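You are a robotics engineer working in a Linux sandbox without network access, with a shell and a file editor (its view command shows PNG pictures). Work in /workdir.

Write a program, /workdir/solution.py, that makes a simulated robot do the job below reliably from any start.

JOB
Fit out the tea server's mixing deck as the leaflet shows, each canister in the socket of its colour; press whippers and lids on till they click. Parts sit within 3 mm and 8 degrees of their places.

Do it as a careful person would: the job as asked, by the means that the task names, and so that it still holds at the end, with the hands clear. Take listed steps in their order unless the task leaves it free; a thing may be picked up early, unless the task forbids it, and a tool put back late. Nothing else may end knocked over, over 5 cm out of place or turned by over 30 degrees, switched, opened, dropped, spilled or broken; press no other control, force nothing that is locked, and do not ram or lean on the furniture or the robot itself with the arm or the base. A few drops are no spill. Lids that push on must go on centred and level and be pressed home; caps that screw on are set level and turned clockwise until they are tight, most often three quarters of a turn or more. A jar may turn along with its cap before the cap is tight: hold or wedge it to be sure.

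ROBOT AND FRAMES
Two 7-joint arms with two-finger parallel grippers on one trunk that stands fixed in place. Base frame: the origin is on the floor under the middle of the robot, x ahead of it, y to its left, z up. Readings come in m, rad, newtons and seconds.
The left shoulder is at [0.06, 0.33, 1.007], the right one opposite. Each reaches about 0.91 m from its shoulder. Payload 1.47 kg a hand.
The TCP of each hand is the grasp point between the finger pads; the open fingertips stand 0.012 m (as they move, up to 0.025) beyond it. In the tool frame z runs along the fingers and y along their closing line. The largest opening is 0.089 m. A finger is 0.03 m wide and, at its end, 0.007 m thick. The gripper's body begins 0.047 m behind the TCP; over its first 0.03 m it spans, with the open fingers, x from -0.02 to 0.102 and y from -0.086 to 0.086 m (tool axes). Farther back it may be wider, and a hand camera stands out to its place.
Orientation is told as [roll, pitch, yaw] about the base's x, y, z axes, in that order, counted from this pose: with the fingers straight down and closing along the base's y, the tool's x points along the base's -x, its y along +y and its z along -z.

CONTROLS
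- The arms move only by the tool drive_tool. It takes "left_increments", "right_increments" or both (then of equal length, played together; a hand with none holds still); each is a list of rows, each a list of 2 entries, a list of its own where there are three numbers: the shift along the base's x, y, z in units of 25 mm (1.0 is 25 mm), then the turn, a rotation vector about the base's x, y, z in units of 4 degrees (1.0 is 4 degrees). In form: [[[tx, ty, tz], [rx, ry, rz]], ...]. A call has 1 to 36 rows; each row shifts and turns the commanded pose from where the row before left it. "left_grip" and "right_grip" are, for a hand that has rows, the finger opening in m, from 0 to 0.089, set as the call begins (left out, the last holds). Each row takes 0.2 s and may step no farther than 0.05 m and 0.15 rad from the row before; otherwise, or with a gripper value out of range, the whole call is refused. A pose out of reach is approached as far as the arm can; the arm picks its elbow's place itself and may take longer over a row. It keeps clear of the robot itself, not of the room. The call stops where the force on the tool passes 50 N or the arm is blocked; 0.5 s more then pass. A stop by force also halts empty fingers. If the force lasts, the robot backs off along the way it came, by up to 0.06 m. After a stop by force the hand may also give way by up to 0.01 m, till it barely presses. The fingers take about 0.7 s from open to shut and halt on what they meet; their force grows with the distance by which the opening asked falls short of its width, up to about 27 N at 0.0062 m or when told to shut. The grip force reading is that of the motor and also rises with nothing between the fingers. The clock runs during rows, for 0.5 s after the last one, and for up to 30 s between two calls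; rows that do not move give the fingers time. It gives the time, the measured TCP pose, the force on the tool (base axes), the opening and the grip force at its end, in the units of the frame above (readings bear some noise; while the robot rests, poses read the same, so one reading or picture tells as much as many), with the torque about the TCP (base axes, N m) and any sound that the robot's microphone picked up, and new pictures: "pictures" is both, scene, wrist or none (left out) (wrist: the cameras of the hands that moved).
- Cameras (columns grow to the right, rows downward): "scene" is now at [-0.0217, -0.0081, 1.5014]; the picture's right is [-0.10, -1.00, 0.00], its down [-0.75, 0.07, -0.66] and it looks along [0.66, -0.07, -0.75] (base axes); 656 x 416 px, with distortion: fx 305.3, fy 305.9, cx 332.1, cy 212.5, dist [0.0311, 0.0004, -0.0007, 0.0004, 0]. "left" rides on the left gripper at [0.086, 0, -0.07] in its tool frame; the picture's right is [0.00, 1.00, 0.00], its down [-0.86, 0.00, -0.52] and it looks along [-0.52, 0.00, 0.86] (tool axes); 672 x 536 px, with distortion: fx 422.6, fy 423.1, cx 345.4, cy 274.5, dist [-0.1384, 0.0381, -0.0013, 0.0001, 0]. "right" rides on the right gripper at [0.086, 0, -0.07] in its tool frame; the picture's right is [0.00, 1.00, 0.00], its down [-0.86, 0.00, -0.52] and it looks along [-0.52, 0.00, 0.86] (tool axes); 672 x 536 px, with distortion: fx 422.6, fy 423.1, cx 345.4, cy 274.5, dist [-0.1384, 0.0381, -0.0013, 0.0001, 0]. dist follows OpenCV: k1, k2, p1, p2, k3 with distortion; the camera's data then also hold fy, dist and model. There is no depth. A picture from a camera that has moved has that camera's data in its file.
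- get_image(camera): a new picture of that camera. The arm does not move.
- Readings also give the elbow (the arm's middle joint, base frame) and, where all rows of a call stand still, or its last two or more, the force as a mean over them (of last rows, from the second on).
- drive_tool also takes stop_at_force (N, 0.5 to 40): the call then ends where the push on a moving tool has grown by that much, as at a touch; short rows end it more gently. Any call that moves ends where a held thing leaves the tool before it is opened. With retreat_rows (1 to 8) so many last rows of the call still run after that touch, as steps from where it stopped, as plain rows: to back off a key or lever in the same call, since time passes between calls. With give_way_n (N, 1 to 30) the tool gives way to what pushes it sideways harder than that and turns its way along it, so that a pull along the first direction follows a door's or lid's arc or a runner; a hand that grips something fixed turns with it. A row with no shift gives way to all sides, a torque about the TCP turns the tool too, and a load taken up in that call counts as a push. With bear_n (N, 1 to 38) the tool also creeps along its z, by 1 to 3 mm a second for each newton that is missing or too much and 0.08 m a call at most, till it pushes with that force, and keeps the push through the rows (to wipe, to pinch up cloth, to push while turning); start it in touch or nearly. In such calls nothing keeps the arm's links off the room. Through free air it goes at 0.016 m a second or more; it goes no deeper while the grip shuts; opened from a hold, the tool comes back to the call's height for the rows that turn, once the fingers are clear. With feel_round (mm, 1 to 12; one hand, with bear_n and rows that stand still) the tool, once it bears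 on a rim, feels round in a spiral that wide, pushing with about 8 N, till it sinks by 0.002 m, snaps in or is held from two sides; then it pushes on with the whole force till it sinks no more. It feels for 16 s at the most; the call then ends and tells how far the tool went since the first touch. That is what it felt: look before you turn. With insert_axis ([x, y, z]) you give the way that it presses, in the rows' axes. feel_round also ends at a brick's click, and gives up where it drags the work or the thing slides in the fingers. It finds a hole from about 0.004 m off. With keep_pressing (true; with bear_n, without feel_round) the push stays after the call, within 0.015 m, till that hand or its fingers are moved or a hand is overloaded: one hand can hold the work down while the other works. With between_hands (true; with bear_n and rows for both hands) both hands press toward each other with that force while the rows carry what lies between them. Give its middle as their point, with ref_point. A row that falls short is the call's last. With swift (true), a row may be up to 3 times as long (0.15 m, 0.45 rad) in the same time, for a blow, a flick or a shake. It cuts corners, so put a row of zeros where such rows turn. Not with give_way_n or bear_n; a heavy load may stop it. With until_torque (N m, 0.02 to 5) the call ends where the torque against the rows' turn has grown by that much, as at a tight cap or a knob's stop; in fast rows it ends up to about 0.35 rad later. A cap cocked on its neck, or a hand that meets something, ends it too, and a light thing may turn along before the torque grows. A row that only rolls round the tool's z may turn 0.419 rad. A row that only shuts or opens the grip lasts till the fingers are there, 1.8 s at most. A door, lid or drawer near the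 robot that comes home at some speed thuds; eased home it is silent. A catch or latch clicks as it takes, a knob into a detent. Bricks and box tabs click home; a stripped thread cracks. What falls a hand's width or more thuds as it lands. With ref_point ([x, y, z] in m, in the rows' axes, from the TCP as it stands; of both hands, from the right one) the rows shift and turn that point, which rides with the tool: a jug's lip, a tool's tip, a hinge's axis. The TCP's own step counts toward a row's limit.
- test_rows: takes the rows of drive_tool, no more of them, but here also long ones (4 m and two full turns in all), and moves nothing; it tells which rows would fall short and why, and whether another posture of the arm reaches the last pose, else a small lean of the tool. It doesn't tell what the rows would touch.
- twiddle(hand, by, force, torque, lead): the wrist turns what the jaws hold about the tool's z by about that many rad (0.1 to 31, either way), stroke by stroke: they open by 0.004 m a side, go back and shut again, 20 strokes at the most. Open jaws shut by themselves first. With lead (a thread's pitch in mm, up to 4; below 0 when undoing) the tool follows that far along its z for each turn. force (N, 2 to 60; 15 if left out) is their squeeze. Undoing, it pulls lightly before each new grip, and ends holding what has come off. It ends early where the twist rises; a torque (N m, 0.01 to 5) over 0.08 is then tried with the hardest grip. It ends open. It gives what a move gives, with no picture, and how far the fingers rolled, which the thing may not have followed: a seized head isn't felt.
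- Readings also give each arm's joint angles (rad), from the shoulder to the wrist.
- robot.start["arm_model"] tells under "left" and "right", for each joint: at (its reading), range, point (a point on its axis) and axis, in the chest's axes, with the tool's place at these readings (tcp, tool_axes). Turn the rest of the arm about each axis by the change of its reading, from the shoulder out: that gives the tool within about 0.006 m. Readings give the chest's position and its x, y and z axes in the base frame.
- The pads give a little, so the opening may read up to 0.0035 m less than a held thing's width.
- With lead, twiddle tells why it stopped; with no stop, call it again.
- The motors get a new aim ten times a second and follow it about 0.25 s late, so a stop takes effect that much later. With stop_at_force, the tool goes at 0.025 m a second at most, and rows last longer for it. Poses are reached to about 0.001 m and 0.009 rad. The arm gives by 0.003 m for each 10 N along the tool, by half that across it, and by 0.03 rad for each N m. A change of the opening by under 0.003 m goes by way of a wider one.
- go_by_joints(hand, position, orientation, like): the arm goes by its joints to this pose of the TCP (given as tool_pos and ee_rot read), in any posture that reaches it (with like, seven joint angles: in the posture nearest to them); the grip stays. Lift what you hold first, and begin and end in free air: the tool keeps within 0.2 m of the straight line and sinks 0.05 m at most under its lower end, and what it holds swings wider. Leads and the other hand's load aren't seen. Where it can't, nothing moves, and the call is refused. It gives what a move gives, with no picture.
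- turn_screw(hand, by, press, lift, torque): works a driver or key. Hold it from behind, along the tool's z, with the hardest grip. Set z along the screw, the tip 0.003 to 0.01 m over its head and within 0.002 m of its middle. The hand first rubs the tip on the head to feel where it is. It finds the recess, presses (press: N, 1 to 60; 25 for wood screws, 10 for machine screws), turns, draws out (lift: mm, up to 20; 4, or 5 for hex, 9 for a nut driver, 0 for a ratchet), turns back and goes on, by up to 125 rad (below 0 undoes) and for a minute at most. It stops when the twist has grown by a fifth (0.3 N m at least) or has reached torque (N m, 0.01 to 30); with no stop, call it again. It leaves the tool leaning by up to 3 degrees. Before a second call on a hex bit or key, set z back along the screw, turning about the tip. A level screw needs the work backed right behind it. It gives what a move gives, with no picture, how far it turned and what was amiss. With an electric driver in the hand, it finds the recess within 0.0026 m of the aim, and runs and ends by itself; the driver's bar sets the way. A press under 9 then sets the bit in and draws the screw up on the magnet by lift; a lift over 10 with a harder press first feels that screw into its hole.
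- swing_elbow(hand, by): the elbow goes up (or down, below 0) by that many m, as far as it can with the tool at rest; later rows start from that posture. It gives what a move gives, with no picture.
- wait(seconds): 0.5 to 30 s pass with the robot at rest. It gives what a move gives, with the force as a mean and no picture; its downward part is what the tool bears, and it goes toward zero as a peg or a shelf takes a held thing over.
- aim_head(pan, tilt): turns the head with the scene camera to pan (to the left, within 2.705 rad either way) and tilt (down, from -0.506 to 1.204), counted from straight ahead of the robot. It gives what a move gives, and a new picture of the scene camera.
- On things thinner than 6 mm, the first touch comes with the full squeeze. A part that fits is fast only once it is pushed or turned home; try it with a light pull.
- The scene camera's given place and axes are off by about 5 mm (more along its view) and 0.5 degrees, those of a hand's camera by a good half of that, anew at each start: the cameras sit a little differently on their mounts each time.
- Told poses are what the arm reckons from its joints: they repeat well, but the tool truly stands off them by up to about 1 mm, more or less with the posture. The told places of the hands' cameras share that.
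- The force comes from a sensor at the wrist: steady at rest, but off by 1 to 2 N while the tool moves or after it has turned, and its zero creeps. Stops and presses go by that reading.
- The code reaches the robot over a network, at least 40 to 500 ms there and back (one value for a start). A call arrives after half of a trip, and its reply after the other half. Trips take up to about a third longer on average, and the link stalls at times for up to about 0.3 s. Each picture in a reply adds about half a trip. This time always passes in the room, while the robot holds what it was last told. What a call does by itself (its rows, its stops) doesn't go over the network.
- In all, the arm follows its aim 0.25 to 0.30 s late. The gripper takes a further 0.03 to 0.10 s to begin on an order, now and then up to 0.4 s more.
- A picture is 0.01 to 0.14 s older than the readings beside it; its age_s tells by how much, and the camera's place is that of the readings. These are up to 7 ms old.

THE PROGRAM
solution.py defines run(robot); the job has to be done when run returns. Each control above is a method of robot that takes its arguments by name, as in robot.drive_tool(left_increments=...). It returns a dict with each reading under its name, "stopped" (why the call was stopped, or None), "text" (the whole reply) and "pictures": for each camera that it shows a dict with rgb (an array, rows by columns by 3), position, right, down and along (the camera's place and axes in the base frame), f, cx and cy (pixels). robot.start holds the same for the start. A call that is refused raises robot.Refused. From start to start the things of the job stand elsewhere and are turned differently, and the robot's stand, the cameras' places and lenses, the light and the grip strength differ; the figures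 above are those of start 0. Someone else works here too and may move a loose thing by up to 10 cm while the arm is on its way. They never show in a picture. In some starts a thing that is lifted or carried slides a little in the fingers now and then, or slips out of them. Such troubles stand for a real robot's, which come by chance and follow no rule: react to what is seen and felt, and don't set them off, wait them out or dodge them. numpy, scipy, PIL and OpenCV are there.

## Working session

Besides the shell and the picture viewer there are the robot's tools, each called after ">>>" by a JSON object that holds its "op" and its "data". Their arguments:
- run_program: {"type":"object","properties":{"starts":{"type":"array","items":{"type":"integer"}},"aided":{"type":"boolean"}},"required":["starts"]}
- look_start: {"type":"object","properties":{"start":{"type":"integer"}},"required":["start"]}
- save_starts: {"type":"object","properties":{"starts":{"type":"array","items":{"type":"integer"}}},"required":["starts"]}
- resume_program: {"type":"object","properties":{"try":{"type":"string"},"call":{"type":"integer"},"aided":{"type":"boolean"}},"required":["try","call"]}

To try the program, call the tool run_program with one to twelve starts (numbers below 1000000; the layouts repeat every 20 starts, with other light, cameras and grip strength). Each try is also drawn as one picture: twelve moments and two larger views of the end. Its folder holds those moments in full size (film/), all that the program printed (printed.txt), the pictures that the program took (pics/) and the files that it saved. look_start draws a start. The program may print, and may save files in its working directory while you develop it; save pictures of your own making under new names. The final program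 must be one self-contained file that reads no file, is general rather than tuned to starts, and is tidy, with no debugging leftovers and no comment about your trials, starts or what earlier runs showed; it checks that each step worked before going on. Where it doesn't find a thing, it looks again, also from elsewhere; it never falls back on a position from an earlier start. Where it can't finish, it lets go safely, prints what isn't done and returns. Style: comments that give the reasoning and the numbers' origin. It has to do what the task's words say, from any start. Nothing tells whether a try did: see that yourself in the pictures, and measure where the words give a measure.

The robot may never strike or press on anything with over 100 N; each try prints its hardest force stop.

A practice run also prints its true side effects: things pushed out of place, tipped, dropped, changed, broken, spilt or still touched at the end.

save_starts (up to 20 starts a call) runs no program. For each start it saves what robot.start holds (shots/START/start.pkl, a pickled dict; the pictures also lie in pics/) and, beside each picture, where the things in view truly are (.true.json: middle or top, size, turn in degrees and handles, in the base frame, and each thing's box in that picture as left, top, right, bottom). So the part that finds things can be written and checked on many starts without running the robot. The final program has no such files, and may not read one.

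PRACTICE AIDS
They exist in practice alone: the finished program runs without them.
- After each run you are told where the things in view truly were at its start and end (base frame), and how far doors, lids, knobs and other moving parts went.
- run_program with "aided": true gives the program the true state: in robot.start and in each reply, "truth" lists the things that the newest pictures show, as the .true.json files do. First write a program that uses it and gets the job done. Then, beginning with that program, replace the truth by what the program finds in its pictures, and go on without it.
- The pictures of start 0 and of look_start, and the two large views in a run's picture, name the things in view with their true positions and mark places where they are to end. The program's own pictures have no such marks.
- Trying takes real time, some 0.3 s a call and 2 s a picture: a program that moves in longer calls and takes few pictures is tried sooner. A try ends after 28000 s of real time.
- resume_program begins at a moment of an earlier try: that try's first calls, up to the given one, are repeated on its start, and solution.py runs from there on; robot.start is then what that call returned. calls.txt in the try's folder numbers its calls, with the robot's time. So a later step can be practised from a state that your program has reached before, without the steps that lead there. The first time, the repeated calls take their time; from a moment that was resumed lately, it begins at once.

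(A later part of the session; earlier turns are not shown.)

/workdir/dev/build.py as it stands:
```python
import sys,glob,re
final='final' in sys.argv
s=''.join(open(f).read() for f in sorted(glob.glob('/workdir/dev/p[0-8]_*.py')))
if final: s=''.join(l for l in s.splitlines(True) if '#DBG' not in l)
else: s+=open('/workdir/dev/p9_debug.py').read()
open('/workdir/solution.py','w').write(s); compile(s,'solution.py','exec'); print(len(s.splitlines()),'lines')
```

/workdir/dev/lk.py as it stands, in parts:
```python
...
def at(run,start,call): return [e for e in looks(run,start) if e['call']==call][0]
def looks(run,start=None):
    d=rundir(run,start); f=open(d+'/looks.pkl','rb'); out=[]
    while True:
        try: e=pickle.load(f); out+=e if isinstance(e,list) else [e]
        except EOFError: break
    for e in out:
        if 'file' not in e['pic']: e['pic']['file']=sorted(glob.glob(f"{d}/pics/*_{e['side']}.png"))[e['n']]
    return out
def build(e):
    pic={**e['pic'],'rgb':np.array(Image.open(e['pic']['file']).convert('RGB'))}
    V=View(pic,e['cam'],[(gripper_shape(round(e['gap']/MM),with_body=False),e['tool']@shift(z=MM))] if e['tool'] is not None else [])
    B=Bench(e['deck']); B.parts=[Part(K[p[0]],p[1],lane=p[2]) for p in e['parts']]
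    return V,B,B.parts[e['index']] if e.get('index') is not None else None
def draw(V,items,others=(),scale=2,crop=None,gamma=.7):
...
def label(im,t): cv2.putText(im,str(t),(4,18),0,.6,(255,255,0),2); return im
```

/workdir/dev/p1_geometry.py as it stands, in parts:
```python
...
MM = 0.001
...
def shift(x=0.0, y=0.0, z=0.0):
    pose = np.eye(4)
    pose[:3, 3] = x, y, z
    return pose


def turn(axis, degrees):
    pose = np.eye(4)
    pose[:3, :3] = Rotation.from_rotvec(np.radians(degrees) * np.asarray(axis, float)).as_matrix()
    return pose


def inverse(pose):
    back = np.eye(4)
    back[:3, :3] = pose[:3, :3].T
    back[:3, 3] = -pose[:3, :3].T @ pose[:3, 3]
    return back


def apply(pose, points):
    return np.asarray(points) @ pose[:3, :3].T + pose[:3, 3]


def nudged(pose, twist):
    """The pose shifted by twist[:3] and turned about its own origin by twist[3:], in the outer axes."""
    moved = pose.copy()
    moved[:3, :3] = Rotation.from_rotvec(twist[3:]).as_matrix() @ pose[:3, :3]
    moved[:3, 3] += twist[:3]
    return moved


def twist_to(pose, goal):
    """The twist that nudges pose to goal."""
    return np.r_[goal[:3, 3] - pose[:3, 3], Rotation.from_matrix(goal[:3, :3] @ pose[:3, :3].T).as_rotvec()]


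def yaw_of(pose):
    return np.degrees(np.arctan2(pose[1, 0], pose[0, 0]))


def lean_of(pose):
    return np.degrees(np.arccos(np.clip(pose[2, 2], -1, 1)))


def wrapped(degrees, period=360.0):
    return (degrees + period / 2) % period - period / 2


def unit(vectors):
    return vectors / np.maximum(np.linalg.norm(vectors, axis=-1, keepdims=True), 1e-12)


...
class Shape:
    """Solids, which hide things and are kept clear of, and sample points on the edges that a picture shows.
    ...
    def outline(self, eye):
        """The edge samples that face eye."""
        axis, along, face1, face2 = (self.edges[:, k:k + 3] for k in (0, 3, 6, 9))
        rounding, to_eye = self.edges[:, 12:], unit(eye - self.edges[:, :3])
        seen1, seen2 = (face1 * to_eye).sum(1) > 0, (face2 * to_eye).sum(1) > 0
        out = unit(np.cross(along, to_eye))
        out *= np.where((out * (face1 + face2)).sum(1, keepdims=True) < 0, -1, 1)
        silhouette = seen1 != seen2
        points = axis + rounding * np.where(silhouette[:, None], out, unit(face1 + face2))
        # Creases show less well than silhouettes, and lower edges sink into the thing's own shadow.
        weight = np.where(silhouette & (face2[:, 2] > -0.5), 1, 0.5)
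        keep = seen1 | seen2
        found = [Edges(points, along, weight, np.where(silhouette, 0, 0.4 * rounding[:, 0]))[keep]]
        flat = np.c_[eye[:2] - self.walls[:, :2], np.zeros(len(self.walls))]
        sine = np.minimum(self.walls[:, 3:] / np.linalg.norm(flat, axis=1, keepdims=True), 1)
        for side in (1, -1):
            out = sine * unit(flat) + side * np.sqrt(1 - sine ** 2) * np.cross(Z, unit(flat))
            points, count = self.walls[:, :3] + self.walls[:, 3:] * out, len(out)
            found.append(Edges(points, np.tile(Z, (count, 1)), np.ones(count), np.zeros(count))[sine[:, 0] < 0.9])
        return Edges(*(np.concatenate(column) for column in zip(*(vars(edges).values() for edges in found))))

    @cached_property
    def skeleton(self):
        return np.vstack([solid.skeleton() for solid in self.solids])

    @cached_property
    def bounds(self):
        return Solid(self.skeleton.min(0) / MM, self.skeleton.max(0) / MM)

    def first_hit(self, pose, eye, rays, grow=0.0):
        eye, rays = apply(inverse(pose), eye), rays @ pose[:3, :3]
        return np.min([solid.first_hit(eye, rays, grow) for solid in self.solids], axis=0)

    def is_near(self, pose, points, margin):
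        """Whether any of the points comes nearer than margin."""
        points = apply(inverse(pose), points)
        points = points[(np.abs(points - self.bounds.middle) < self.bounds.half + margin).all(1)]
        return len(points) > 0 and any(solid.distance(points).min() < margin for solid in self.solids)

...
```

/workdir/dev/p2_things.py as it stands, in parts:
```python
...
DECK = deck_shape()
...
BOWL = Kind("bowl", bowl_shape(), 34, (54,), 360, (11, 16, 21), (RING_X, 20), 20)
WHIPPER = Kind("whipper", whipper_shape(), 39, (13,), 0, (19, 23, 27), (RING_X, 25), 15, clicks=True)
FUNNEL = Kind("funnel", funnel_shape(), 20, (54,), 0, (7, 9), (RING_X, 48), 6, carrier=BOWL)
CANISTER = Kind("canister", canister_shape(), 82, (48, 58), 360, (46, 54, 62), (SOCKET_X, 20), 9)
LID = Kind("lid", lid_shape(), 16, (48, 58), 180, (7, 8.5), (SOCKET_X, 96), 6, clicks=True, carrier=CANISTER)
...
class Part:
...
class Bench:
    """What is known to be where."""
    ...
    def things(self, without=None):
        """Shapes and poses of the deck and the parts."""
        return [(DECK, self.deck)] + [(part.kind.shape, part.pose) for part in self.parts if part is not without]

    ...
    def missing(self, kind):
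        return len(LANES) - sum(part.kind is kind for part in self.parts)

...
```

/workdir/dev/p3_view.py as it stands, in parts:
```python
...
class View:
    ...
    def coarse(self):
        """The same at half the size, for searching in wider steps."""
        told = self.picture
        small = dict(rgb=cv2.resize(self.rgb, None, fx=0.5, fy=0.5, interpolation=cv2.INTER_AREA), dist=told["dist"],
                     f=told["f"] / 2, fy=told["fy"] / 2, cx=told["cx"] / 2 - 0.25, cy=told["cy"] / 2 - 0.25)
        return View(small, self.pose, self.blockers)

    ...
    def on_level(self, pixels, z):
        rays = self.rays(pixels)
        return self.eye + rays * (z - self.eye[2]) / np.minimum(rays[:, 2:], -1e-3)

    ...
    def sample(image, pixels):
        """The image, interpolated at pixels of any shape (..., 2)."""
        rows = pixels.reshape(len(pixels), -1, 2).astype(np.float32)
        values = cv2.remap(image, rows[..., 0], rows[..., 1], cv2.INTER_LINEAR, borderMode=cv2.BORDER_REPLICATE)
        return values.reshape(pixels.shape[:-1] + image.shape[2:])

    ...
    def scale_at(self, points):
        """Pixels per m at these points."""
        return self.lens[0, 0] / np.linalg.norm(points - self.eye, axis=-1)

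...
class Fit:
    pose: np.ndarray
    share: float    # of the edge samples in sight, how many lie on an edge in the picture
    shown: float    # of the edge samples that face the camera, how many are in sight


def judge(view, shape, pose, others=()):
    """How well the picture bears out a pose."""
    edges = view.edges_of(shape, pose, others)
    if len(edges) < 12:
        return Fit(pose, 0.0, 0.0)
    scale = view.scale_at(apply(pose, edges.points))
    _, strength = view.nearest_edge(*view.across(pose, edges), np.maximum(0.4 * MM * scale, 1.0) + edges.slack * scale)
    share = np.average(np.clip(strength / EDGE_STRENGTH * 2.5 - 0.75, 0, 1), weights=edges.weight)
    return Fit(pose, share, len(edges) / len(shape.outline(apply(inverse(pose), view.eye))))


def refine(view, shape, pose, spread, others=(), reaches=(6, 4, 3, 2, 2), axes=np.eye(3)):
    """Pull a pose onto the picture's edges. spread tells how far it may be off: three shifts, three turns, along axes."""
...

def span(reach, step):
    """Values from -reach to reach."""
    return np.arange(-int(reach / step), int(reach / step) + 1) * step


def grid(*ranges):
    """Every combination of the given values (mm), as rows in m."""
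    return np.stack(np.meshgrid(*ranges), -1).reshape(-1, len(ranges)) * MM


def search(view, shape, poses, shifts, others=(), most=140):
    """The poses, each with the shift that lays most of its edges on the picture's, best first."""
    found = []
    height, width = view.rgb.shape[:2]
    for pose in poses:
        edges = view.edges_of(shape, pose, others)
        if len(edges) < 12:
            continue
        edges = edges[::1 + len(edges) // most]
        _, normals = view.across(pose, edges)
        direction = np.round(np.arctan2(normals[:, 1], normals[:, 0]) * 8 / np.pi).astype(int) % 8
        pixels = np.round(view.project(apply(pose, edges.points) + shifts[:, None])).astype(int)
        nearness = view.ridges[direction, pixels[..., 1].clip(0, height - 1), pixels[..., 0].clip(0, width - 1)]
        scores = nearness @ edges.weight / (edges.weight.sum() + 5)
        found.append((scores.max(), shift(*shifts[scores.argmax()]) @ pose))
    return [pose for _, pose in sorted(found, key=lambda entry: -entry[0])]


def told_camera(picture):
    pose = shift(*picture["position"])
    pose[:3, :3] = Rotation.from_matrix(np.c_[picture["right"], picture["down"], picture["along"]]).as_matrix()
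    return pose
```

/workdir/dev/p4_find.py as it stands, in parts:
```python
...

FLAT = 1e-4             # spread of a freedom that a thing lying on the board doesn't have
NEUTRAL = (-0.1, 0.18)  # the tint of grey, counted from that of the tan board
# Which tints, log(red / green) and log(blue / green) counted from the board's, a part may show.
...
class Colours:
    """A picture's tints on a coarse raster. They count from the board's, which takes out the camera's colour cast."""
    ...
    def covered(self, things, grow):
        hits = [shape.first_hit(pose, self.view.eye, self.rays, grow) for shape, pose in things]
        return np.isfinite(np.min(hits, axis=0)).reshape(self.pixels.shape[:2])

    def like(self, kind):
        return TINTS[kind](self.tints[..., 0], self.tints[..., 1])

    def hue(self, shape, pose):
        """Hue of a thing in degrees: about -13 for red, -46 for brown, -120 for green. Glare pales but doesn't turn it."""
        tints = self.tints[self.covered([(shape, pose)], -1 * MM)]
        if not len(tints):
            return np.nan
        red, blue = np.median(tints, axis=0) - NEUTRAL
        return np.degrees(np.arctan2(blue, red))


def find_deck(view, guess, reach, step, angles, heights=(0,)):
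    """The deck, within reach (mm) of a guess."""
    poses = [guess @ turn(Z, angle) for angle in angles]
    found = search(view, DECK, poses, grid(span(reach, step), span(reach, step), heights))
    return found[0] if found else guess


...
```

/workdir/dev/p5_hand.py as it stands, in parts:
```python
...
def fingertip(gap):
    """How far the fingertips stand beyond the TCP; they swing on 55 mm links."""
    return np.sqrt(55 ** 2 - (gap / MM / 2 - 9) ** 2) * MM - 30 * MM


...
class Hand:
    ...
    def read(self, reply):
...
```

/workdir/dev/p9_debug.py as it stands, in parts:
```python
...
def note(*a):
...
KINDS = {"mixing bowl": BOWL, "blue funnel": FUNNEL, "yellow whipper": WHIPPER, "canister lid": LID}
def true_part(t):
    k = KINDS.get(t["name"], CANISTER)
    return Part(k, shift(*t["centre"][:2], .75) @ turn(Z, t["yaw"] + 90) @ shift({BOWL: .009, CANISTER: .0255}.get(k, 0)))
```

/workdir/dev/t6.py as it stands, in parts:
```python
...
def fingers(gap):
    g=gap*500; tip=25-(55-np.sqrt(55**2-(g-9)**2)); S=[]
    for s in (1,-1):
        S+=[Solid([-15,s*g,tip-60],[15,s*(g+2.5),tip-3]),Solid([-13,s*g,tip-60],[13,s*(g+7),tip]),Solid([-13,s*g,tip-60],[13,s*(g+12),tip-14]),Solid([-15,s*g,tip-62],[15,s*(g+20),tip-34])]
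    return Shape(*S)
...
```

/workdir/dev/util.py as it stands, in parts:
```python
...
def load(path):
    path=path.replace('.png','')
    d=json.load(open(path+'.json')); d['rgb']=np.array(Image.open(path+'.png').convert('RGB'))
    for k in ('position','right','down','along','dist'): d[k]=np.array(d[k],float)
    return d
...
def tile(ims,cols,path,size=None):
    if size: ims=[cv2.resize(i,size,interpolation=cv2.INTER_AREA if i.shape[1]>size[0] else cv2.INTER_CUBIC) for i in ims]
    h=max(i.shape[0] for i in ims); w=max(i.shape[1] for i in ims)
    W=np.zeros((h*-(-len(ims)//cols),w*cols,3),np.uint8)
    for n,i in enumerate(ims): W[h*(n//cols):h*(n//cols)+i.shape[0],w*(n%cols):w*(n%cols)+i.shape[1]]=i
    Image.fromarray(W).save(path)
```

```bash
cd /workdir/dev && mkdir -p old && cp p*.py old/ && python3 - <<'E'
def sub(f,a,b,n=1):
    s=open(f).read(); assert s.count(a)>=1,(f,a); open(f,'w').write(s.replace(a,b) if n==0 else s.replace(a,b,n))
# weights by foreshortening
sub('p1_geometry.py',"""        out = unit(np.cross(along, to_eye))
        out *= np.where""","""        out = np.cross(along, to_eye)
        length, out = np.linalg.norm(out, axis=1), unit(out)        # an edge that points at the eye shows little
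        out *= np.where""")
sub('p1_geometry.py',"weight = np.where(silhouette & (face2[:, 2] > -0.5), 1, 0.5)","weight = length * np.where(silhouette & (face2[:, 2] > -0.5), 1, 0.5)")
sub('p1_geometry.py',"""    @cached_property
    def skeleton(self):
        return np.vstack([solid""","""    @cached_property
    def nose(self):
        \"\"\"The same with only the edges of the spout or chute, which tell which way it is turned.\"\"\"
        nose = Shape(*self.solids)
        nose.edges = self.edges[self.edges[:, 0] < -30 * MM]
        return nose

    @cached_property
    def skeleton(self):
        return np.vstack([solid""")
sub('p3_view.py',"""    shown: float    # of the edge samples that face the camera, how many are in sight
""","""    shown: float    # of the edge samples that face the camera, how many are in sight
    merit: float    # samples on an edge count for the pose, the others against it, hidden ones not at all
""")
sub('p3_view.py',"return Fit(pose, 0.0, 0.0)","return Fit(pose, 0.0, 0.0, 0.0)")
sub('p3_view.py',"""    return Fit(pose, share, len(edges) / len(shape.outline(apply(inverse(pose), view.eye))))""","""    return Fit(pose, share, len(edges) / len(shape.outline(apply(inverse(pose), view.eye))), (share - 0.55) * edges.weight.sum())""")
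sub('p3_view.py',"""def span(reach, step):""","""def best_fit(view, shape, starts, spread, others=(), **options):
    return max((refine(view, shape, start, spread, others, **options) for start in starts), key=lambda fit: fit.merit)


def span(reach, step):""")
sub('p3_view.py',"""        edges = edges[::1 + len(edges) // most]
""","""        stride = 1 + len(edges) // most
        edges = edges[::stride]
""")
sub('p3_view.py',"scores = nearness @ edges.weight / (edges.weight.sum() + 5)","scores = stride * (nearness - 0.35) @ edges.weight       # clutter alone comes to about 0.35")
s=open('p4_find.py').read()
a=s.index('def find_deck('); 
s=s[:a]+'''def find_deck(view, guess, reach, step, angles, heights):
    """The deck, within reach (mm) of a guess, as a hand's camera shows it."""
    poses = [guess @ shift(z=height * MM) @ turn(Z, angle) for angle in angles for height in heights]
    starts = search(view.coarse, DECK, poses, grid(span(reach, step), span(reach, step), [0]))[:4]
    return best_fit(view, DECK, [guess] + starts, [0.01] * 3 + [0.008, 0.008, 0.03])


def refit(view, shape, pose, others, reach=3.5):
    """The fit of a resting thing whose pose is known to a few mm."""
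    steps = span(reach, 0.7)
    return best_fit(view, shape, [pose] + search(view.coarse, shape, [pose], grid(steps, steps, [0]), others), RESTING, others)


def levelled(pose, z):
    return shift(*pose[:2, 3], z) @ turn(Z, yaw_of(pose))


def fit_held(view, shape, tool, hold, gap):
    """The fit of a part in the fingers. The pads leave it free to slide along them and to pitch, little else."""
    pose, axes = tool @ hold, tool[:3, :3]
    still = refine(view, shape, pose, [0.7 * MM, 1 * MM, 0.7 * MM, 0.005, 0.005, 0.01], axes=axes, reaches=(5, 4, 3, 2))
    if still.share > 0.87:
        return still
    pad, steps = tool @ shift(z=fingertip(gap) - 8 * MM), span(16, 0.8)
    poses = [pad @ turn(Y, angle) @ inverse(pad) @ still.pose for angle in span(42, 3)]
    starts = [still.pose] + search(view.coarse, shape, poses, grid(steps, [0], steps) @ axes.T)[:8]
    slid = best_fit(view, shape, starts, [2 * MM, 0.5 * MM, 2 * MM, 0.005, 0.05, 0.01], axes=axes)
    note("held", still.share, twist_to(hold, inverse(tool) @ still.pose) * 1e3, slid.share, twist_to(hold, inverse(tool) @ slid.pose) * 1e3)  #DBG
    # Depth is hard to tell from one picture, so a slide is believed only if it fits clearly better.
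    return slid if slid.share > still.share + 0.1 and slid.merit > still.merit else still


def find_near(view, kind, middle, level, others):
    """The best fit of a part that stands on a level near middle."""
    place = shift(middle[0], middle[1], level)
    angles = range(0, kind.period or 1, 30 if kind is BOWL else 8)
    rough = search(view.coarse, kind.shape, [place @ turn(Z, angle) for angle in angles],
                   grid(span(27, 1.5), span(27, 1.5), [0]), others, most=100)
    angles = range(0, 360, 4) if kind is BOWL else span(6 if kind.period else 0, 2)
    starts = [close for pose in rough[:3] for close in search(view, kind.shape, [pose @ turn(Z, angle) for angle in angles],
                                                              grid(span(2.8, 0.7), span(2.8, 0.7), [0]), others, most=300)[:1]]
    return best_fit(view, kind.shape, starts or [place], RESTING, others)


def is_plain(view, kind, fit, others):
    """Whether a fit leaves no doubt about the part's pose; for that a spout or chute has to show too."""
    if kind.period == 360:
        nose = judge(view, kind.shape.nose, fit.pose, others)
        note("nose", nose.share, nose.shown)  #DBG
        if nose.share < 0.62 or nose.shown < 0.25:
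            return False
    return fit.share > 0.78 and fit.shown > 0.3


def find_parts(view, bench):
    """Add the missing parts that the picture shows to the bench: colour tells where to try, edges decide."""
    colours, level = Colours(view, bench), bench.deck[2, 3]
    for kind in (CANISTER, FUNNEL, WHIPPER, BOWL, LID):       # the plainest colours first
        size = kind.widths[0] * MM * view.lens[0, 0] / (view.eye[2] - level) / Colours.STEP
        untried = colours.like(kind)
        for _ in range(8):
            promise = colours.promise(untried, max(0.4 * size, 3))
            if not bench.missing(kind) or promise.max() < 0.1:
                break
            pixel = colours.pixels.reshape(-1, 2)[promise.argmax()]
            middle = view.on_level(pixel, level + 0.6 * kind.height * MM)[0]
            fit = find_near(view, kind, middle, level, bench.things())
            inside = colours.covered([(kind.shape, fit.pose)], -0.5 * MM)
            note("find", kind.name, promise.max(), middle * 1e3, fit.share, fit.shown, colours.like(kind)[inside].sum() / (inside.sum() + 1), fit.pose)  #DBG
            if is_plain(view, kind, fit, bench.things()) and colours.like(kind)[inside].mean() > 0.4:
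                bench.parts.append(Part(kind, levelled(fit.pose, level), colours.hue(kind.shape, fit.pose)))
                colours.unexplained &= ~colours.covered([(kind.shape, fit.pose)], 3 * MM)
            else:
                untried &= np.linalg.norm(colours.pixels - pixel, axis=2) > 25 * MM * view.scale_at(middle)


def calibrate(sightings):
    """The deck's pose and both cameras' mounts that best explain sightings: (which camera, its pose, the deck's pose)."""
    first = levelled(sightings[0][2], sightings[0][2][2, 3])

    def errors(values):
        deck, mounts = nudged(first, values[:6]), values[6:].reshape(2, 6)
        misses = [twist_to(deck, camera @ nudged(np.eye(4), mounts[which]) @ inverse(camera) @ seen) * [1, 1, 1, 0.3, 0.3, 0.5]
                  for which, camera, seen in sightings]
        # A sighting is good to 0.5 mm; a mount is told to 5 mm and 8 mrad; the bench is level to 2 mrad.
        return np.r_[np.concatenate(misses) / (0.5 * MM), (mounts / np.repeat([5 * MM, 0.008], 3)).ravel(), values[3:5] / 0.002]

    values = least_squares(errors, np.zeros(18), x_scale=1e-3, loss="soft_l1").x
    note("calib rms", np.std(errors(values)[:-14]) * 0.5)  #DBG
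    return nudged(first, values[:6] * [1, 1, 1, 0, 0, 1]), [nudged(np.eye(4), mount) for mount in values[6:].reshape(2, 6)]
'''
s=s.replace("FLAT = 1e-4             # spread of a freedom that a thing lying on the board doesn't have\n","# How far a resting thing may seem off: the arm's own error, about 1 mm, shows in its height and lean too.\nRESTING = (2 * MM, 2 * MM, 1.2 * MM, 0.008, 0.008, 0.03)\n")
s=s.replace('''    def hue(self''','''    def promise(self, alike, blur):
        """How much each place looks like a part: of its colour, and with edges that run more than one way."""
        ridges = np.stack([self.view.sample(ridge, self.pixels / 2) for ridge in self.view.coarse.ridges], -1) * self.unexplained[..., None]
        twice = np.arange(8) * np.pi / 4
        layers = np.dstack([alike & self.unexplained, ridges @ np.c_[np.ones(8), np.cos(twice), np.sin(twice)]])
        colour, edges, cosine, sine = np.moveaxis(cv2.GaussianBlur(layers.astype(np.float32), (0, 0), blur), -1, 0)
        return colour * np.minimum((edges - np.hypot(cosine, sine)) * blur / 1.0, 1)

    def hue(self''')
open('p4_find.py','w').write(s)
E
python3 build.py; cat > t15.py <<'E'
from lk import *
solution.note=lambda *a:None
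for run,st in [(9,1),(10,2),(10,3),(10,4),(10,6),(10,7),(10,9)]:
    L=looks(run,st); S=[]; deck=L[1]['deck']; t=time.time()
    for k,e in enumerate(L[1:11]):
        V,B,p=build(e); f=find_deck(V,deck,10,1.5,[0],span(10,2))
        if f.share>.85: S.append((int(e['side']=='right'),V.pose,f.pose))
        print(f"{f.share:.2f}/{f.pose[2,3]*1e3:.0f}/{lean_of(f.pose):.1f}",end=' ')
    solution.note=note; print(); d,m=calibrate(S); note(d,*[twist_to(np.eye(4),x)*1e3 for x in m],[t['centre'] for t in L[0]['truth'] if 'deck' in t['name']],time.time()-t); solution.note=lambda *a:None
    pickle.dump((d,m),open(f'/tmp/cal_{run}_{st}.pkl','wb'))
E
python3 t15.py
```

```text
1394 lines
0.96/752/0.1 0.98/751/0.0 0.95/753/0.1 0.96/752/0.2 0.96/751/0.0 0.97/751/0.0 0.96/751/0.1 0.96/751/0.1 0.99/751/0.2 0.99/751/0.1 
  0    0 calib rms 0.22
  0    0 <690.1 -16.5 749.8 y-1.2 l0.0> [0.7 -2.1 1.6 2.0 -1.0 0.8] [0.3 -0.1 1.1 2.4 -0.8 0.7] [[0.691, -0.016, 0.77]] 4.09
0.97/747/0.2 0.99/748/0.2 0.96/749/0.2 0.98/748/0.2 0.97/747/0.2 0.98/752/0.3 0.94/752/0.3 0.96/751/0.3 0.99/751/0.2 0.99/753/0.3 
  0    0 calib rms 0.17
  0    0 <689.8 -26.8 750.6 y-1.0 l0.0> [-1.8 -1.4 -3.1 -0.5 -0.7 -2.5] [-0.1 2.4 1.8 -2.6 1.7 -3.3] [[0.689, -0.025, 0.77]] 4.17
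0.97/751/0.1 0.99/751/0.1 0.97/751/0.2 0.98/751/0.1 0.98/751/0.1 0.98/750/0.0 0.94/750/0.1 0.96/750/0.1 0.99/750/0.1 0.99/750/0.1 
  0    0 calib rms 0.18
  0    0 <688.5 -6.6 750.0 y-1.9 l0.0> [-2.6 -0.5 1.1 -0.9 -0.1 2.9] [-0.7 1.1 0.3 2.0 -0.3 -0.1] [[0.689, -0.006, 0.77]] 3.96
0.97/752/0.1 0.98/752/0.2 0.96/752/0.1 0.98/752/0.1 0.97/752/0.1 0.98/745/0.1 0.96/746/0.1 0.97/746/0.1 1.00/745/0.2 0.99/746/0.2 
  0    0 calib rms 0.47
  0    0 <685.7 -32.4 749.3 y1.2 l0.0> [1.1 -0.8 2.4 -0.0 -1.3 -0.9] [-1.4 0.4 -4.0 2.8 -1.7 0.2] [[0.685, -0.033, 0.77]] 4.26
0.98/752/0.2 0.98/752/0.2 0.97/753/0.3 0.98/753/0.1 0.97/752/0.2 0.97/749/0.2 0.95/749/0.2 0.96/749/0.1 0.98/748/0.1 0.98/748/0.1 
  0    0 calib rms 0.32
  0    0 <690.1 -53.3 749.9 y-1.1 l0.0> [-0.1 -2.5 1.8 1.8 -3.1 -3.6] [1.4 -0.6 -1.6 1.4 3.1 -2.8] [[0.69, -0.053, 0.77]] 4.07
0.97/748/0.0 0.99/748/0.0 0.96/748/0.1 0.98/748/0.3 0.96/749/0.1 0.97/744/0.2 0.96/744/0.1 0.96/745/0.1 0.99/744/0.3 0.98/744/0.3 
  0    0 calib rms 0.34
  0    0 <690.2 -48.5 750.0 y-0.0 l0.0> [2.9 1.6 -1.9 3.6 -0.4 -0.1] [2.0 -0.3 -6.1 0.3 -3.2 1.0] [[0.689, -0.049, 0.77]] 4.17
0.97/751/0.1 0.98/751/0.0 0.97/753/0.2 0.98/751/0.3 0.97/750/0.1 0.98/757/0.3 0.96/758/0.2 0.96/757/0.5 1.00/757/0.4 0.98/757/0.3 
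  0    0 calib rms 0.20
  0    0 <682.4 -9.3 750.2 y0.9 l0.0> [2.5 -5.0 0.2 0.7 -1.9 -3.5] [2.7 -2.4 7.0 -2.2 3.5 5.8] [[0.684, -0.01, 0.77]] 4.07
```

```bash
cd /workdir/dev && cat > t16.py <<'E'
from lk import *
V_=len(sys.argv)>1
if not V_: solution.note=lambda *a:None
for run,st in [(9,1),(10,2),(10,3),(10,4),(10,6),(10,7),(10,9)]:
    if V_ and str(st) not in sys.argv[1:]: continue
    L=looks(run,st); d,m=pickle.load(open(f'/tmp/cal_{run}_{st}.pkl','rb')); B=Bench(d); t=time.time()
    truth={}
    for e in L[11:13]:
        e['cam']=told_camera(e['pic'])@m[e['side']=='right']; V,_,p=build(e); find_parts(V,B)
        for x in e['truth']: truth[x['name'],round(x['centre'][1],2)]=x
    T=[true_part(x) for x in truth.values() if x['name'] in KINDS or x['name'].endswith('canister')]
    err=[]
    for p in B.parts:
        q=min((q for q in T if q.kind is p.kind),key=lambda q:np.linalg.norm(q.pose[:2,3]-p.pose[:2,3]))
        err.append((np.linalg.norm(q.pose[:2,3]-p.pose[:2,3])*1e3,abs(wrapped(yaw_of(q.pose)-yaw_of(p.pose),p.kind.period)) if p.kind.period else 0))
    print(run,st,len(B.parts),np.max(err,0).round(1),round(time.time()-t,1))
E
python3 t16.py; python3 t16.py 7 9 | grep -v "funnel\|whipper" | cut -c1-130
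```

```text
9 1 15 [1.3 0.4] 10.0
10 2 15 [2.3 0.3] 9.7
10 3 15 [1.2 0.5] 10.0
10 4 15 [2.2 0.4] 8.8
10 6 15 [1.6 0.3] 9.7
10 7 15 [2.2 0.4] 9.1
10 9 15 [3.3 0.3] 11.6
  0    0 find bowl 0.65 [573.6 -220.4 770.4] 0.94 0.85 0.96 <578.0 -220.1 750.0 y0.0 l0.1>
  0    0 nose 0.87 0.81
  0    0 find bowl 0.64 [574.3 -303.7 770.4] 0.99 0.86 0.97 <578.0 -302.0 750.0 y-0.1 l0.1>
  0    0 nose 1.00 0.74
  0    0 find bowl 0.60 [577.0 -380.6 770.4] 0.95 0.85 0.98 <578.0 -384.0 749.8 y0.2 l0.2>
  0    0 nose 0.90 0.81
  0    0 find lid 0.27 [492.3 -234.7 759.6] 0.51 0.77 0.97 <477.5 -247.7 750.1 y89.7 l0.0>
  0    0 find lid 0.14 [498.5 -201.4 759.6] 0.54 0.46 0.18 <528.4 -202.9 750.0 y88.2 l0.1>
  0    0 find canister 0.88 [608.0 202.4 799.2] 0.99 0.92 0.95 <615.4 201.6 749.9 y0.0 l0.2>
  0    0 nose 1.00 0.83
  0    0 find canister 0.88 [610.5 122.7 799.2] 0.99 0.84 0.99 <615.4 119.2 750.3 y-0.1 l0.1>
  0    0 nose 1.00 0.59
  0    0 find canister 0.87 [613.0 285.0 799.2] 0.98 0.85 0.93 <615.4 284.1 750.4 y-0.1 l0.2>
  0    0 nose 0.90 0.59
  0    0 find lid 0.72 [726.2 200.0 759.6] 1.00 0.85 1.00 <725.6 201.6 751.7 y0.4 l0.0>
  0    0 find lid 0.71 [726.9 286.0 759.6] 1.00 0.77 0.99 <725.7 283.6 750.5 y-179.9 l0.0>
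  0    0 find lid 0.71 [727.0 120.3 759.6] 0.92 0.77 0.99 <725.6 119.5 750.6 y-0.1 l0.1>
10 7 15 [2.2 0.4] 9.2
  0    0 find bowl 0.65 [568.6 -182.6 770.6] 0.94 0.84 0.98 <572.5 -182.7 750.1 y1.1 l0.1>
  0    0 nose 0.97 0.75
  0    0 find bowl 0.65 [573.9 -348.8 770.6] 0.96 0.84 0.97 <575.2 -346.6 750.1 y1.0 l0.1>
  0    0 nose 0.90 0.75
  0    0 find bowl 0.64 [571.9 -265.7 770.6] 0.98 0.85 0.99 <573.8 -264.7 750.2 y0.7 l0.1>
  0    0 nose 1.00 0.65
  0    0 find lid 0.32 [489.1 -179.5 759.8] 0.33 0.47 0.23 <516.1 -153.9 750.2 y108.2 l0.0>
  0    0 find lid 0.23 [489.9 -224.4 759.8] 0.55 0.86 0.98 <470.2 -226.3 750.5 y-179.8 l0.1>
  0    0 find lid 0.20 [623.1 -384.9 759.8] 0.30 0.66 0.11 <652.8 -354.5 750.1 y156.1 l0.0>
  0    0 find lid 0.19 [701.6 -383.6 759.8] 0.37 0.65 0.01 <710.3 -353.7 750.2 y169.4 l0.0>
  0    0 find lid 0.17 [512.8 -535.8 759.8] 0.12 0.35 0.17 <483.2 -507.7 750.3 y112.1 l0.0>
  0    0 find lid 0.13 [488.0 -146.7 759.8] 0.30 0.58 0.38 <513.9 -171.1 750.1 y1.3 l0.0>
  0    0 find lid 0.11 [728.7 -389.8 759.8] 0.16 0.57 0.10 <709.2 -364.0 750.2 y164.0 l0.0>
  0    0 find lid 0.11 [623.1 -391.2 759.8] 0.15 0.50 0.22 <613.2 -377.0 750.1 y42.1 l0.0>
  0    0 find canister 0.90 [596.4 326.0 799.4] 0.98 0.87 0.94 <601.7 321.9 750.2 y0.8 l0.2>
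  0    0 nose 1.00 0.59
  0    0 find canister 0.89 [600.7 159.5 799.4] 0.99 0.85 1.00 <604.3 157.3 749.8 y1.0 l0.1>
  0    0 nose 1.00 0.59
  0    0 find canister 0.87 [594.9 241.0 799.4] 0.95 0.92 0.96 <603.2 239.5 750.3 y0.9 l0.0>
  0    0 nose 1.00 0.83
  0    0 find lid 0.71 [714.4 242.5 759.8] 1.00 0.85 0.99 <712.8 241.4 751.1 y-179.1 l0.0>
  0    0 find lid 0.71 [715.7 160.5 759.8] 0.83 0.77 1.00 <714.2 160.8 750.5 y-179.3 l0.0>
  0    0 find lid 0.71 [711.6 324.7 759.8] 1.00 0.77 0.98 <711.6 323.1 750.2 y-179.1 l0.1>
10 9 15 [3.3 0.3] 11.4
```

```bash
cd /workdir/dev && cat > t17.py <<'E'
from lk import *
ims=[]
for run,st,call in [(10,2,65),(10,6,52),(10,6,265),(10,3,196),(10,3,192),(10,2,290)]:
    e=at(run,st,call); V,B,p=build(e); hold=inverse(e['tool'])@p.pose
    f=fit_held(V,p.kind.shape,e['tool'],hold,e['gap'])
    T=min(e['truth'],key=lambda t:np.linalg.norm(np.array(t['centre'])-p.pose[:3,3]) if p.kind.name in t['name'] else 9)
    note(st,call,f.share,f.merit,p.pose,f.pose,apply(f.pose,p.kind.shape.bounds.middle)*1e3,T['centre'],T['tilt'])
    ims.append(label(draw(V,[(p.kind.shape,f.pose)],scale=2,crop=250),call))
tile(ims,3,'/tmp/a.png')
E
python3 t17.py; grep -A12 "== lid 0" /workdir/runs/010_start3/log.txt | cut -c1-150
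```

```text
  0    0 held 0.40 [0.1 -0.5 -0.0 -0.6 -0.4 -0.4] 0.88 [3.1 -0.6 -18.2 10.1 668.7 -11.4]
  0    0 2 65 0.88 19.36 <652.1 -105.4 803.3 y-0.8 l0.2> <652.0 -104.8 821.8 y-0.0 l38.4> [634.7 -104.8 829.9] [0.642, -0.106, 0.821] 0
  0    0 held 0.36 [-0.2 0.1 0.4 -0.2 0.7 -0.2] 0.64 [1.0 0.1 -10.5 1.0 695.3 -1.4]
  0    0 6 52 0.64 5.47 <653.8 -52.9 803.6 y-1.2 l0.0> <653.0 -52.9 814.1 y-1.1 l39.8> [635.5 -52.6 821.8] [0.643, -0.053, 0.822] 0
  0    0 held 0.82 [-0.3 0.1 0.5 -1.0 0.6 -2.5] 0.95 [-2.7 0.4 2.7 -1.5 -113.7 7.6]
  0    0 6 265 0.95 34.50 <734.1 24.5 845.6 y-0.4 l0.1> <732.2 24.1 842.3 y-0.8 l6.4> [733.1 24.1 850.2] [0.733, 0.025, 0.854] 0
  0    0 3 196 0.91 28.65 <732.0 69.3 845.8 y178.4 l0.3> <732.1 69.2 845.3 y178.2 l0.2> [732.1 69.2 853.2] [0.733, 0.071, 0.854] 0
  0    0 held 0.76 [-0.3 1.2 -0.3 -0.1 0.3 2.6] 0.99 [-0.6 2.3 0.1 0.3 -6.6 2.0]
  0    0 3 192 0.99 34.77 <732.8 70.6 863.7 y178.6 l0.2> <732.2 68.4 863.5 y178.5 l0.5> [732.3 68.3 871.5] [0.733, 0.07, 0.872] 0
  0    0 held 0.68 [-0.9 0.1 -0.2 0.0 1.4 -1.8] 1.00 [-2.6 0.6 1.1 -0.0 -9.6 -3.6]
  0    0 2 290 1.00 35.95 <730.7 -105.8 864.8 y179.2 l0.1> <728.3 -106.3 863.2 y179.4 l0.5> [728.4 -106.3 871.2] [0.728, -0.105, 0.872] 0
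185  380 == lid 0 left 0.62 70.00 <730 242 782 h-2 t10> <731 69 878 h-1 t10>
187  384 resight 0.99 0.85 [0.4 -0.3 -2.1]
189  387 resight 0.86 0.85 [0.2 0.1 -2.0]
190  390 grip 47.90 [0.3 0.0 -0.1]
192  394 held 0.72 [-0.2 1.4 -0.3 0.1 1.0 3.5] 0.99 [-0.7 2.3 0.1 0.4 -9.2 2.6]
192  394 hold 0.99 0.72 [-0.7 2.3 0.1 0.4 -9.2 2.6]
192  394 seat 0.96 0.29 [-0.4 0.4 -0.2 -0.3]
194  400 !! snap 
194  400 push 6 [-0.0 -0.8 -0.1] [-0.4 -0.2 3.4] ['snap']
196  401 held 0.86 [-0.0 0.1 0.5 0.4 1.7 3.6] 0.97 [3.8 -0.2 -2.9 1.0 85.6 9.3]
196  401 hold 0.97 0.72 [3.8 -0.2 -2.9 1.0 85.6 9.3]
196  401 home? [2.9 -0.4 3.6 -2.4 -82.4 -10.7]
198  404 == lid 1 left 1.43 70.00 <732 324 783 h-2 t20> <728 -9 879 h-1 t20>
```

View /tmp/a.png

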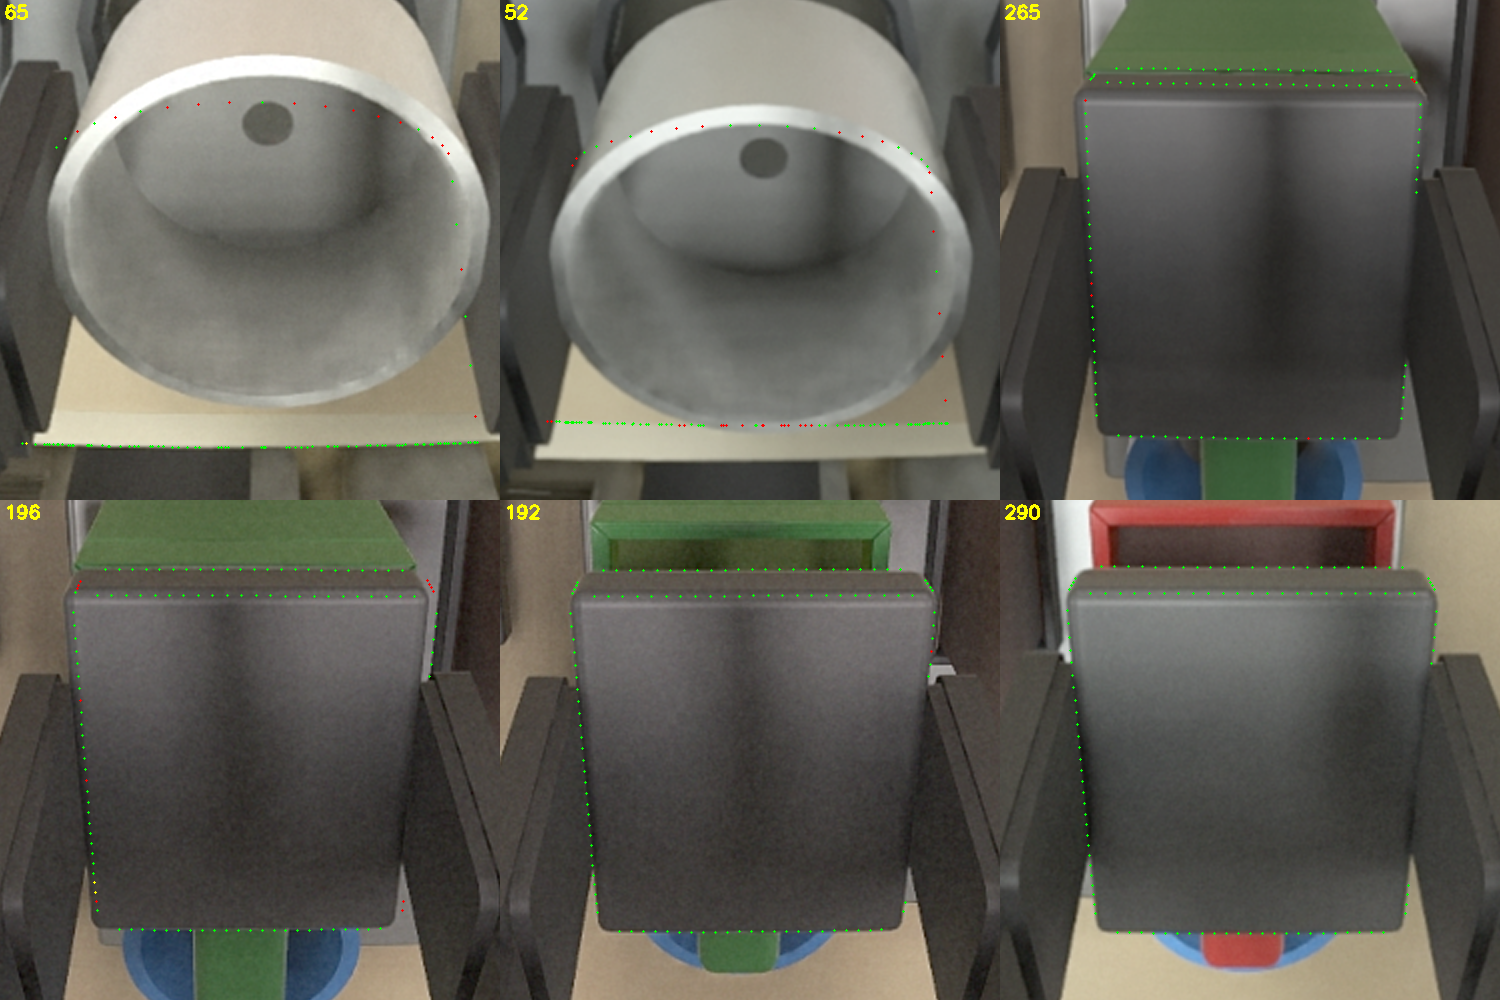

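```bash
cd /workdir/dev && cat > t18.py <<'E'
from lk import *
ims=[]
for run,st,call in [(10,6,49),(10,6,52),(10,2,65)]:
    e=at(run,st,call); V,B,p=build(e)
    p=p or min(B.parts,key=lambda q:np.linalg.norm(q.pose[:2,3]-e['tool'][:2,3]))
    T=min(e['truth'],key=lambda t:np.linalg.norm(np.array(t['centre'])-p.pose[:3,3]) if p.kind.name in t['name'] else 9)
    note('--',st,call,p.pose,T['centre'],'hold',(inverse(e['tool'])@p.pose)[:3,3]*1e3)
    for dy in (-3,-2,-1,0,1,2,3):
        f=refine(V,p.kind.shape,shift(0,dy*MM,0)@p.pose,RESTING); g=refine(V,p.kind.shape,shift(0,dy*MM,0)@p.pose,RESTING,reaches=(3,2,2)); note(dy,f.share,f.merit,f.pose,'|',g.share,g.pose)
    f=refit(V,p.kind.shape,p.pose,[]); note('refit',f.share,f.pose)
    ims.append(label(draw(V,[(p.kind.shape,f.pose)],scale=2,crop=250),call))
tile(ims,3,'/tmp/a.png')
E
python3 t18.py
```

```text
  0    0 -- 6 49 <573.6 -306.5 749.4 y-1.2 l0.0> [0.563, -0.304, 0.767] hold [-5.3 -0.3 34.3]
  0    0 -3 0.33 -20.78 <573.7 -308.0 749.5 y-1.2 l0.1> | 0.21 <573.6 -309.5 749.3 y-1.2 l0.1>
  0    0 -2 0.36 -18.03 <573.4 -307.8 749.5 y-1.2 l0.0> | 0.33 <573.7 -308.0 749.5 y-1.2 l0.1>
  0    0 -1 0.38 -16.32 <573.2 -307.7 749.0 y-1.2 l0.0> | 0.38 <573.2 -307.7 749.0 y-1.2 l0.0>
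  0    0 0 0.89 33.16 <573.2 -305.2 748.8 y-1.2 l0.2> | 0.90 <573.2 -305.2 748.8 y-1.2 l0.2>
  0    0 1 0.89 33.16 <573.2 -305.2 748.8 y-1.2 l0.2> | 0.90 <573.2 -305.2 748.8 y-1.2 l0.2>
  0    0 2 0.90 33.60 <573.2 -305.2 748.8 y-1.2 l0.2> | 0.90 <573.2 -305.2 748.8 y-1.2 l0.2>
  0    0 3 0.90 33.60 <573.2 -305.2 748.8 y-1.2 l0.2> | 0.31 <574.0 -303.3 750.3 y-1.2 l0.1>
  0    0 refit 0.90 <573.2 -305.2 748.8 y-1.2 l0.2>
  0    0 -- 6 52 <653.8 -52.9 803.6 y-1.2 l0.0> [0.643, -0.053, 0.822] hold [-5.0 -1.4 33.9]
  0    0 -3 0.87 30.38 <653.4 -54.9 803.7 y-1.2 l0.1> | 0.88 <653.4 -54.9 803.7 y-1.2 l0.1>
  0    0 -2 0.88 30.81 <653.4 -54.9 803.7 y-1.2 l0.1> | 0.87 <653.4 -54.9 803.7 y-1.2 l0.1>
  0    0 -1 0.88 30.77 <653.4 -54.9 803.7 y-1.2 l0.1> | 0.87 <653.4 -54.9 803.7 y-1.2 l0.1>
  0    0 0 0.37 -17.02 <653.5 -53.0 803.0 y-1.2 l0.1> | 0.39 <653.4 -53.0 803.0 y-1.2 l0.1>
  0    0 1 0.37 -16.63 <653.9 -52.0 803.5 y-1.2 l0.0> | 0.34 <653.5 -51.9 803.3 y-1.2 l0.1>
  0    0 2 0.32 -19.82 <653.6 -50.7 803.2 y-1.2 l0.1> | 0.33 <653.6 -50.7 803.2 y-1.2 l0.0>
  0    0 3 0.33 -18.91 <653.6 -50.7 803.2 y-1.2 l0.0> | 0.30 <654.0 -49.8 803.8 y-1.2 l0.0>
  0    0 refit 0.88 <653.3 -54.9 803.7 y-1.2 l0.1>
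  0    0 -- 2 65 <652.1 -105.4 803.3 y-0.8 l0.2> [0.642, -0.106, 0.821] hold [-3.5 -1.2 34.3]
  0    0 -3 0.92 35.23 <651.5 -107.2 803.0 y-0.8 l0.3> | 0.91 <651.4 -107.3 803.0 y-0.8 l0.2>
  0    0 -2 0.92 35.62 <651.5 -107.2 803.0 y-0.8 l0.3> | 0.92 <651.5 -107.2 803.0 y-0.8 l0.3>
  0    0 -1 0.93 35.97 <651.5 -107.2 803.0 y-0.8 l0.3> | 0.92 <651.5 -107.2 803.0 y-0.8 l0.3>
  0    0 0 0.39 -14.97 <652.9 -105.6 804.7 y-0.8 l0.2> | 0.43 <651.9 -104.9 803.1 y-0.8 l0.2>
  0    0 1 0.41 -12.88 <652.1 -104.7 803.5 y-0.8 l0.2> | 0.40 <651.8 -104.2 802.9 y-0.8 l0.2>
  0    0 2 0.34 -17.47 <652.0 -103.2 803.0 y-0.8 l0.3> | 0.32 <651.9 -103.2 802.9 y-0.8 l0.3>
  0    0 3 0.36 -16.25 <652.4 -102.5 803.6 y-0.8 l0.2> | 0.35 <652.2 -102.6 803.5 y-0.8 l0.2>
  0    0 refit 0.93 <651.5 -107.2 803.0 y-0.8 l0.3>
```

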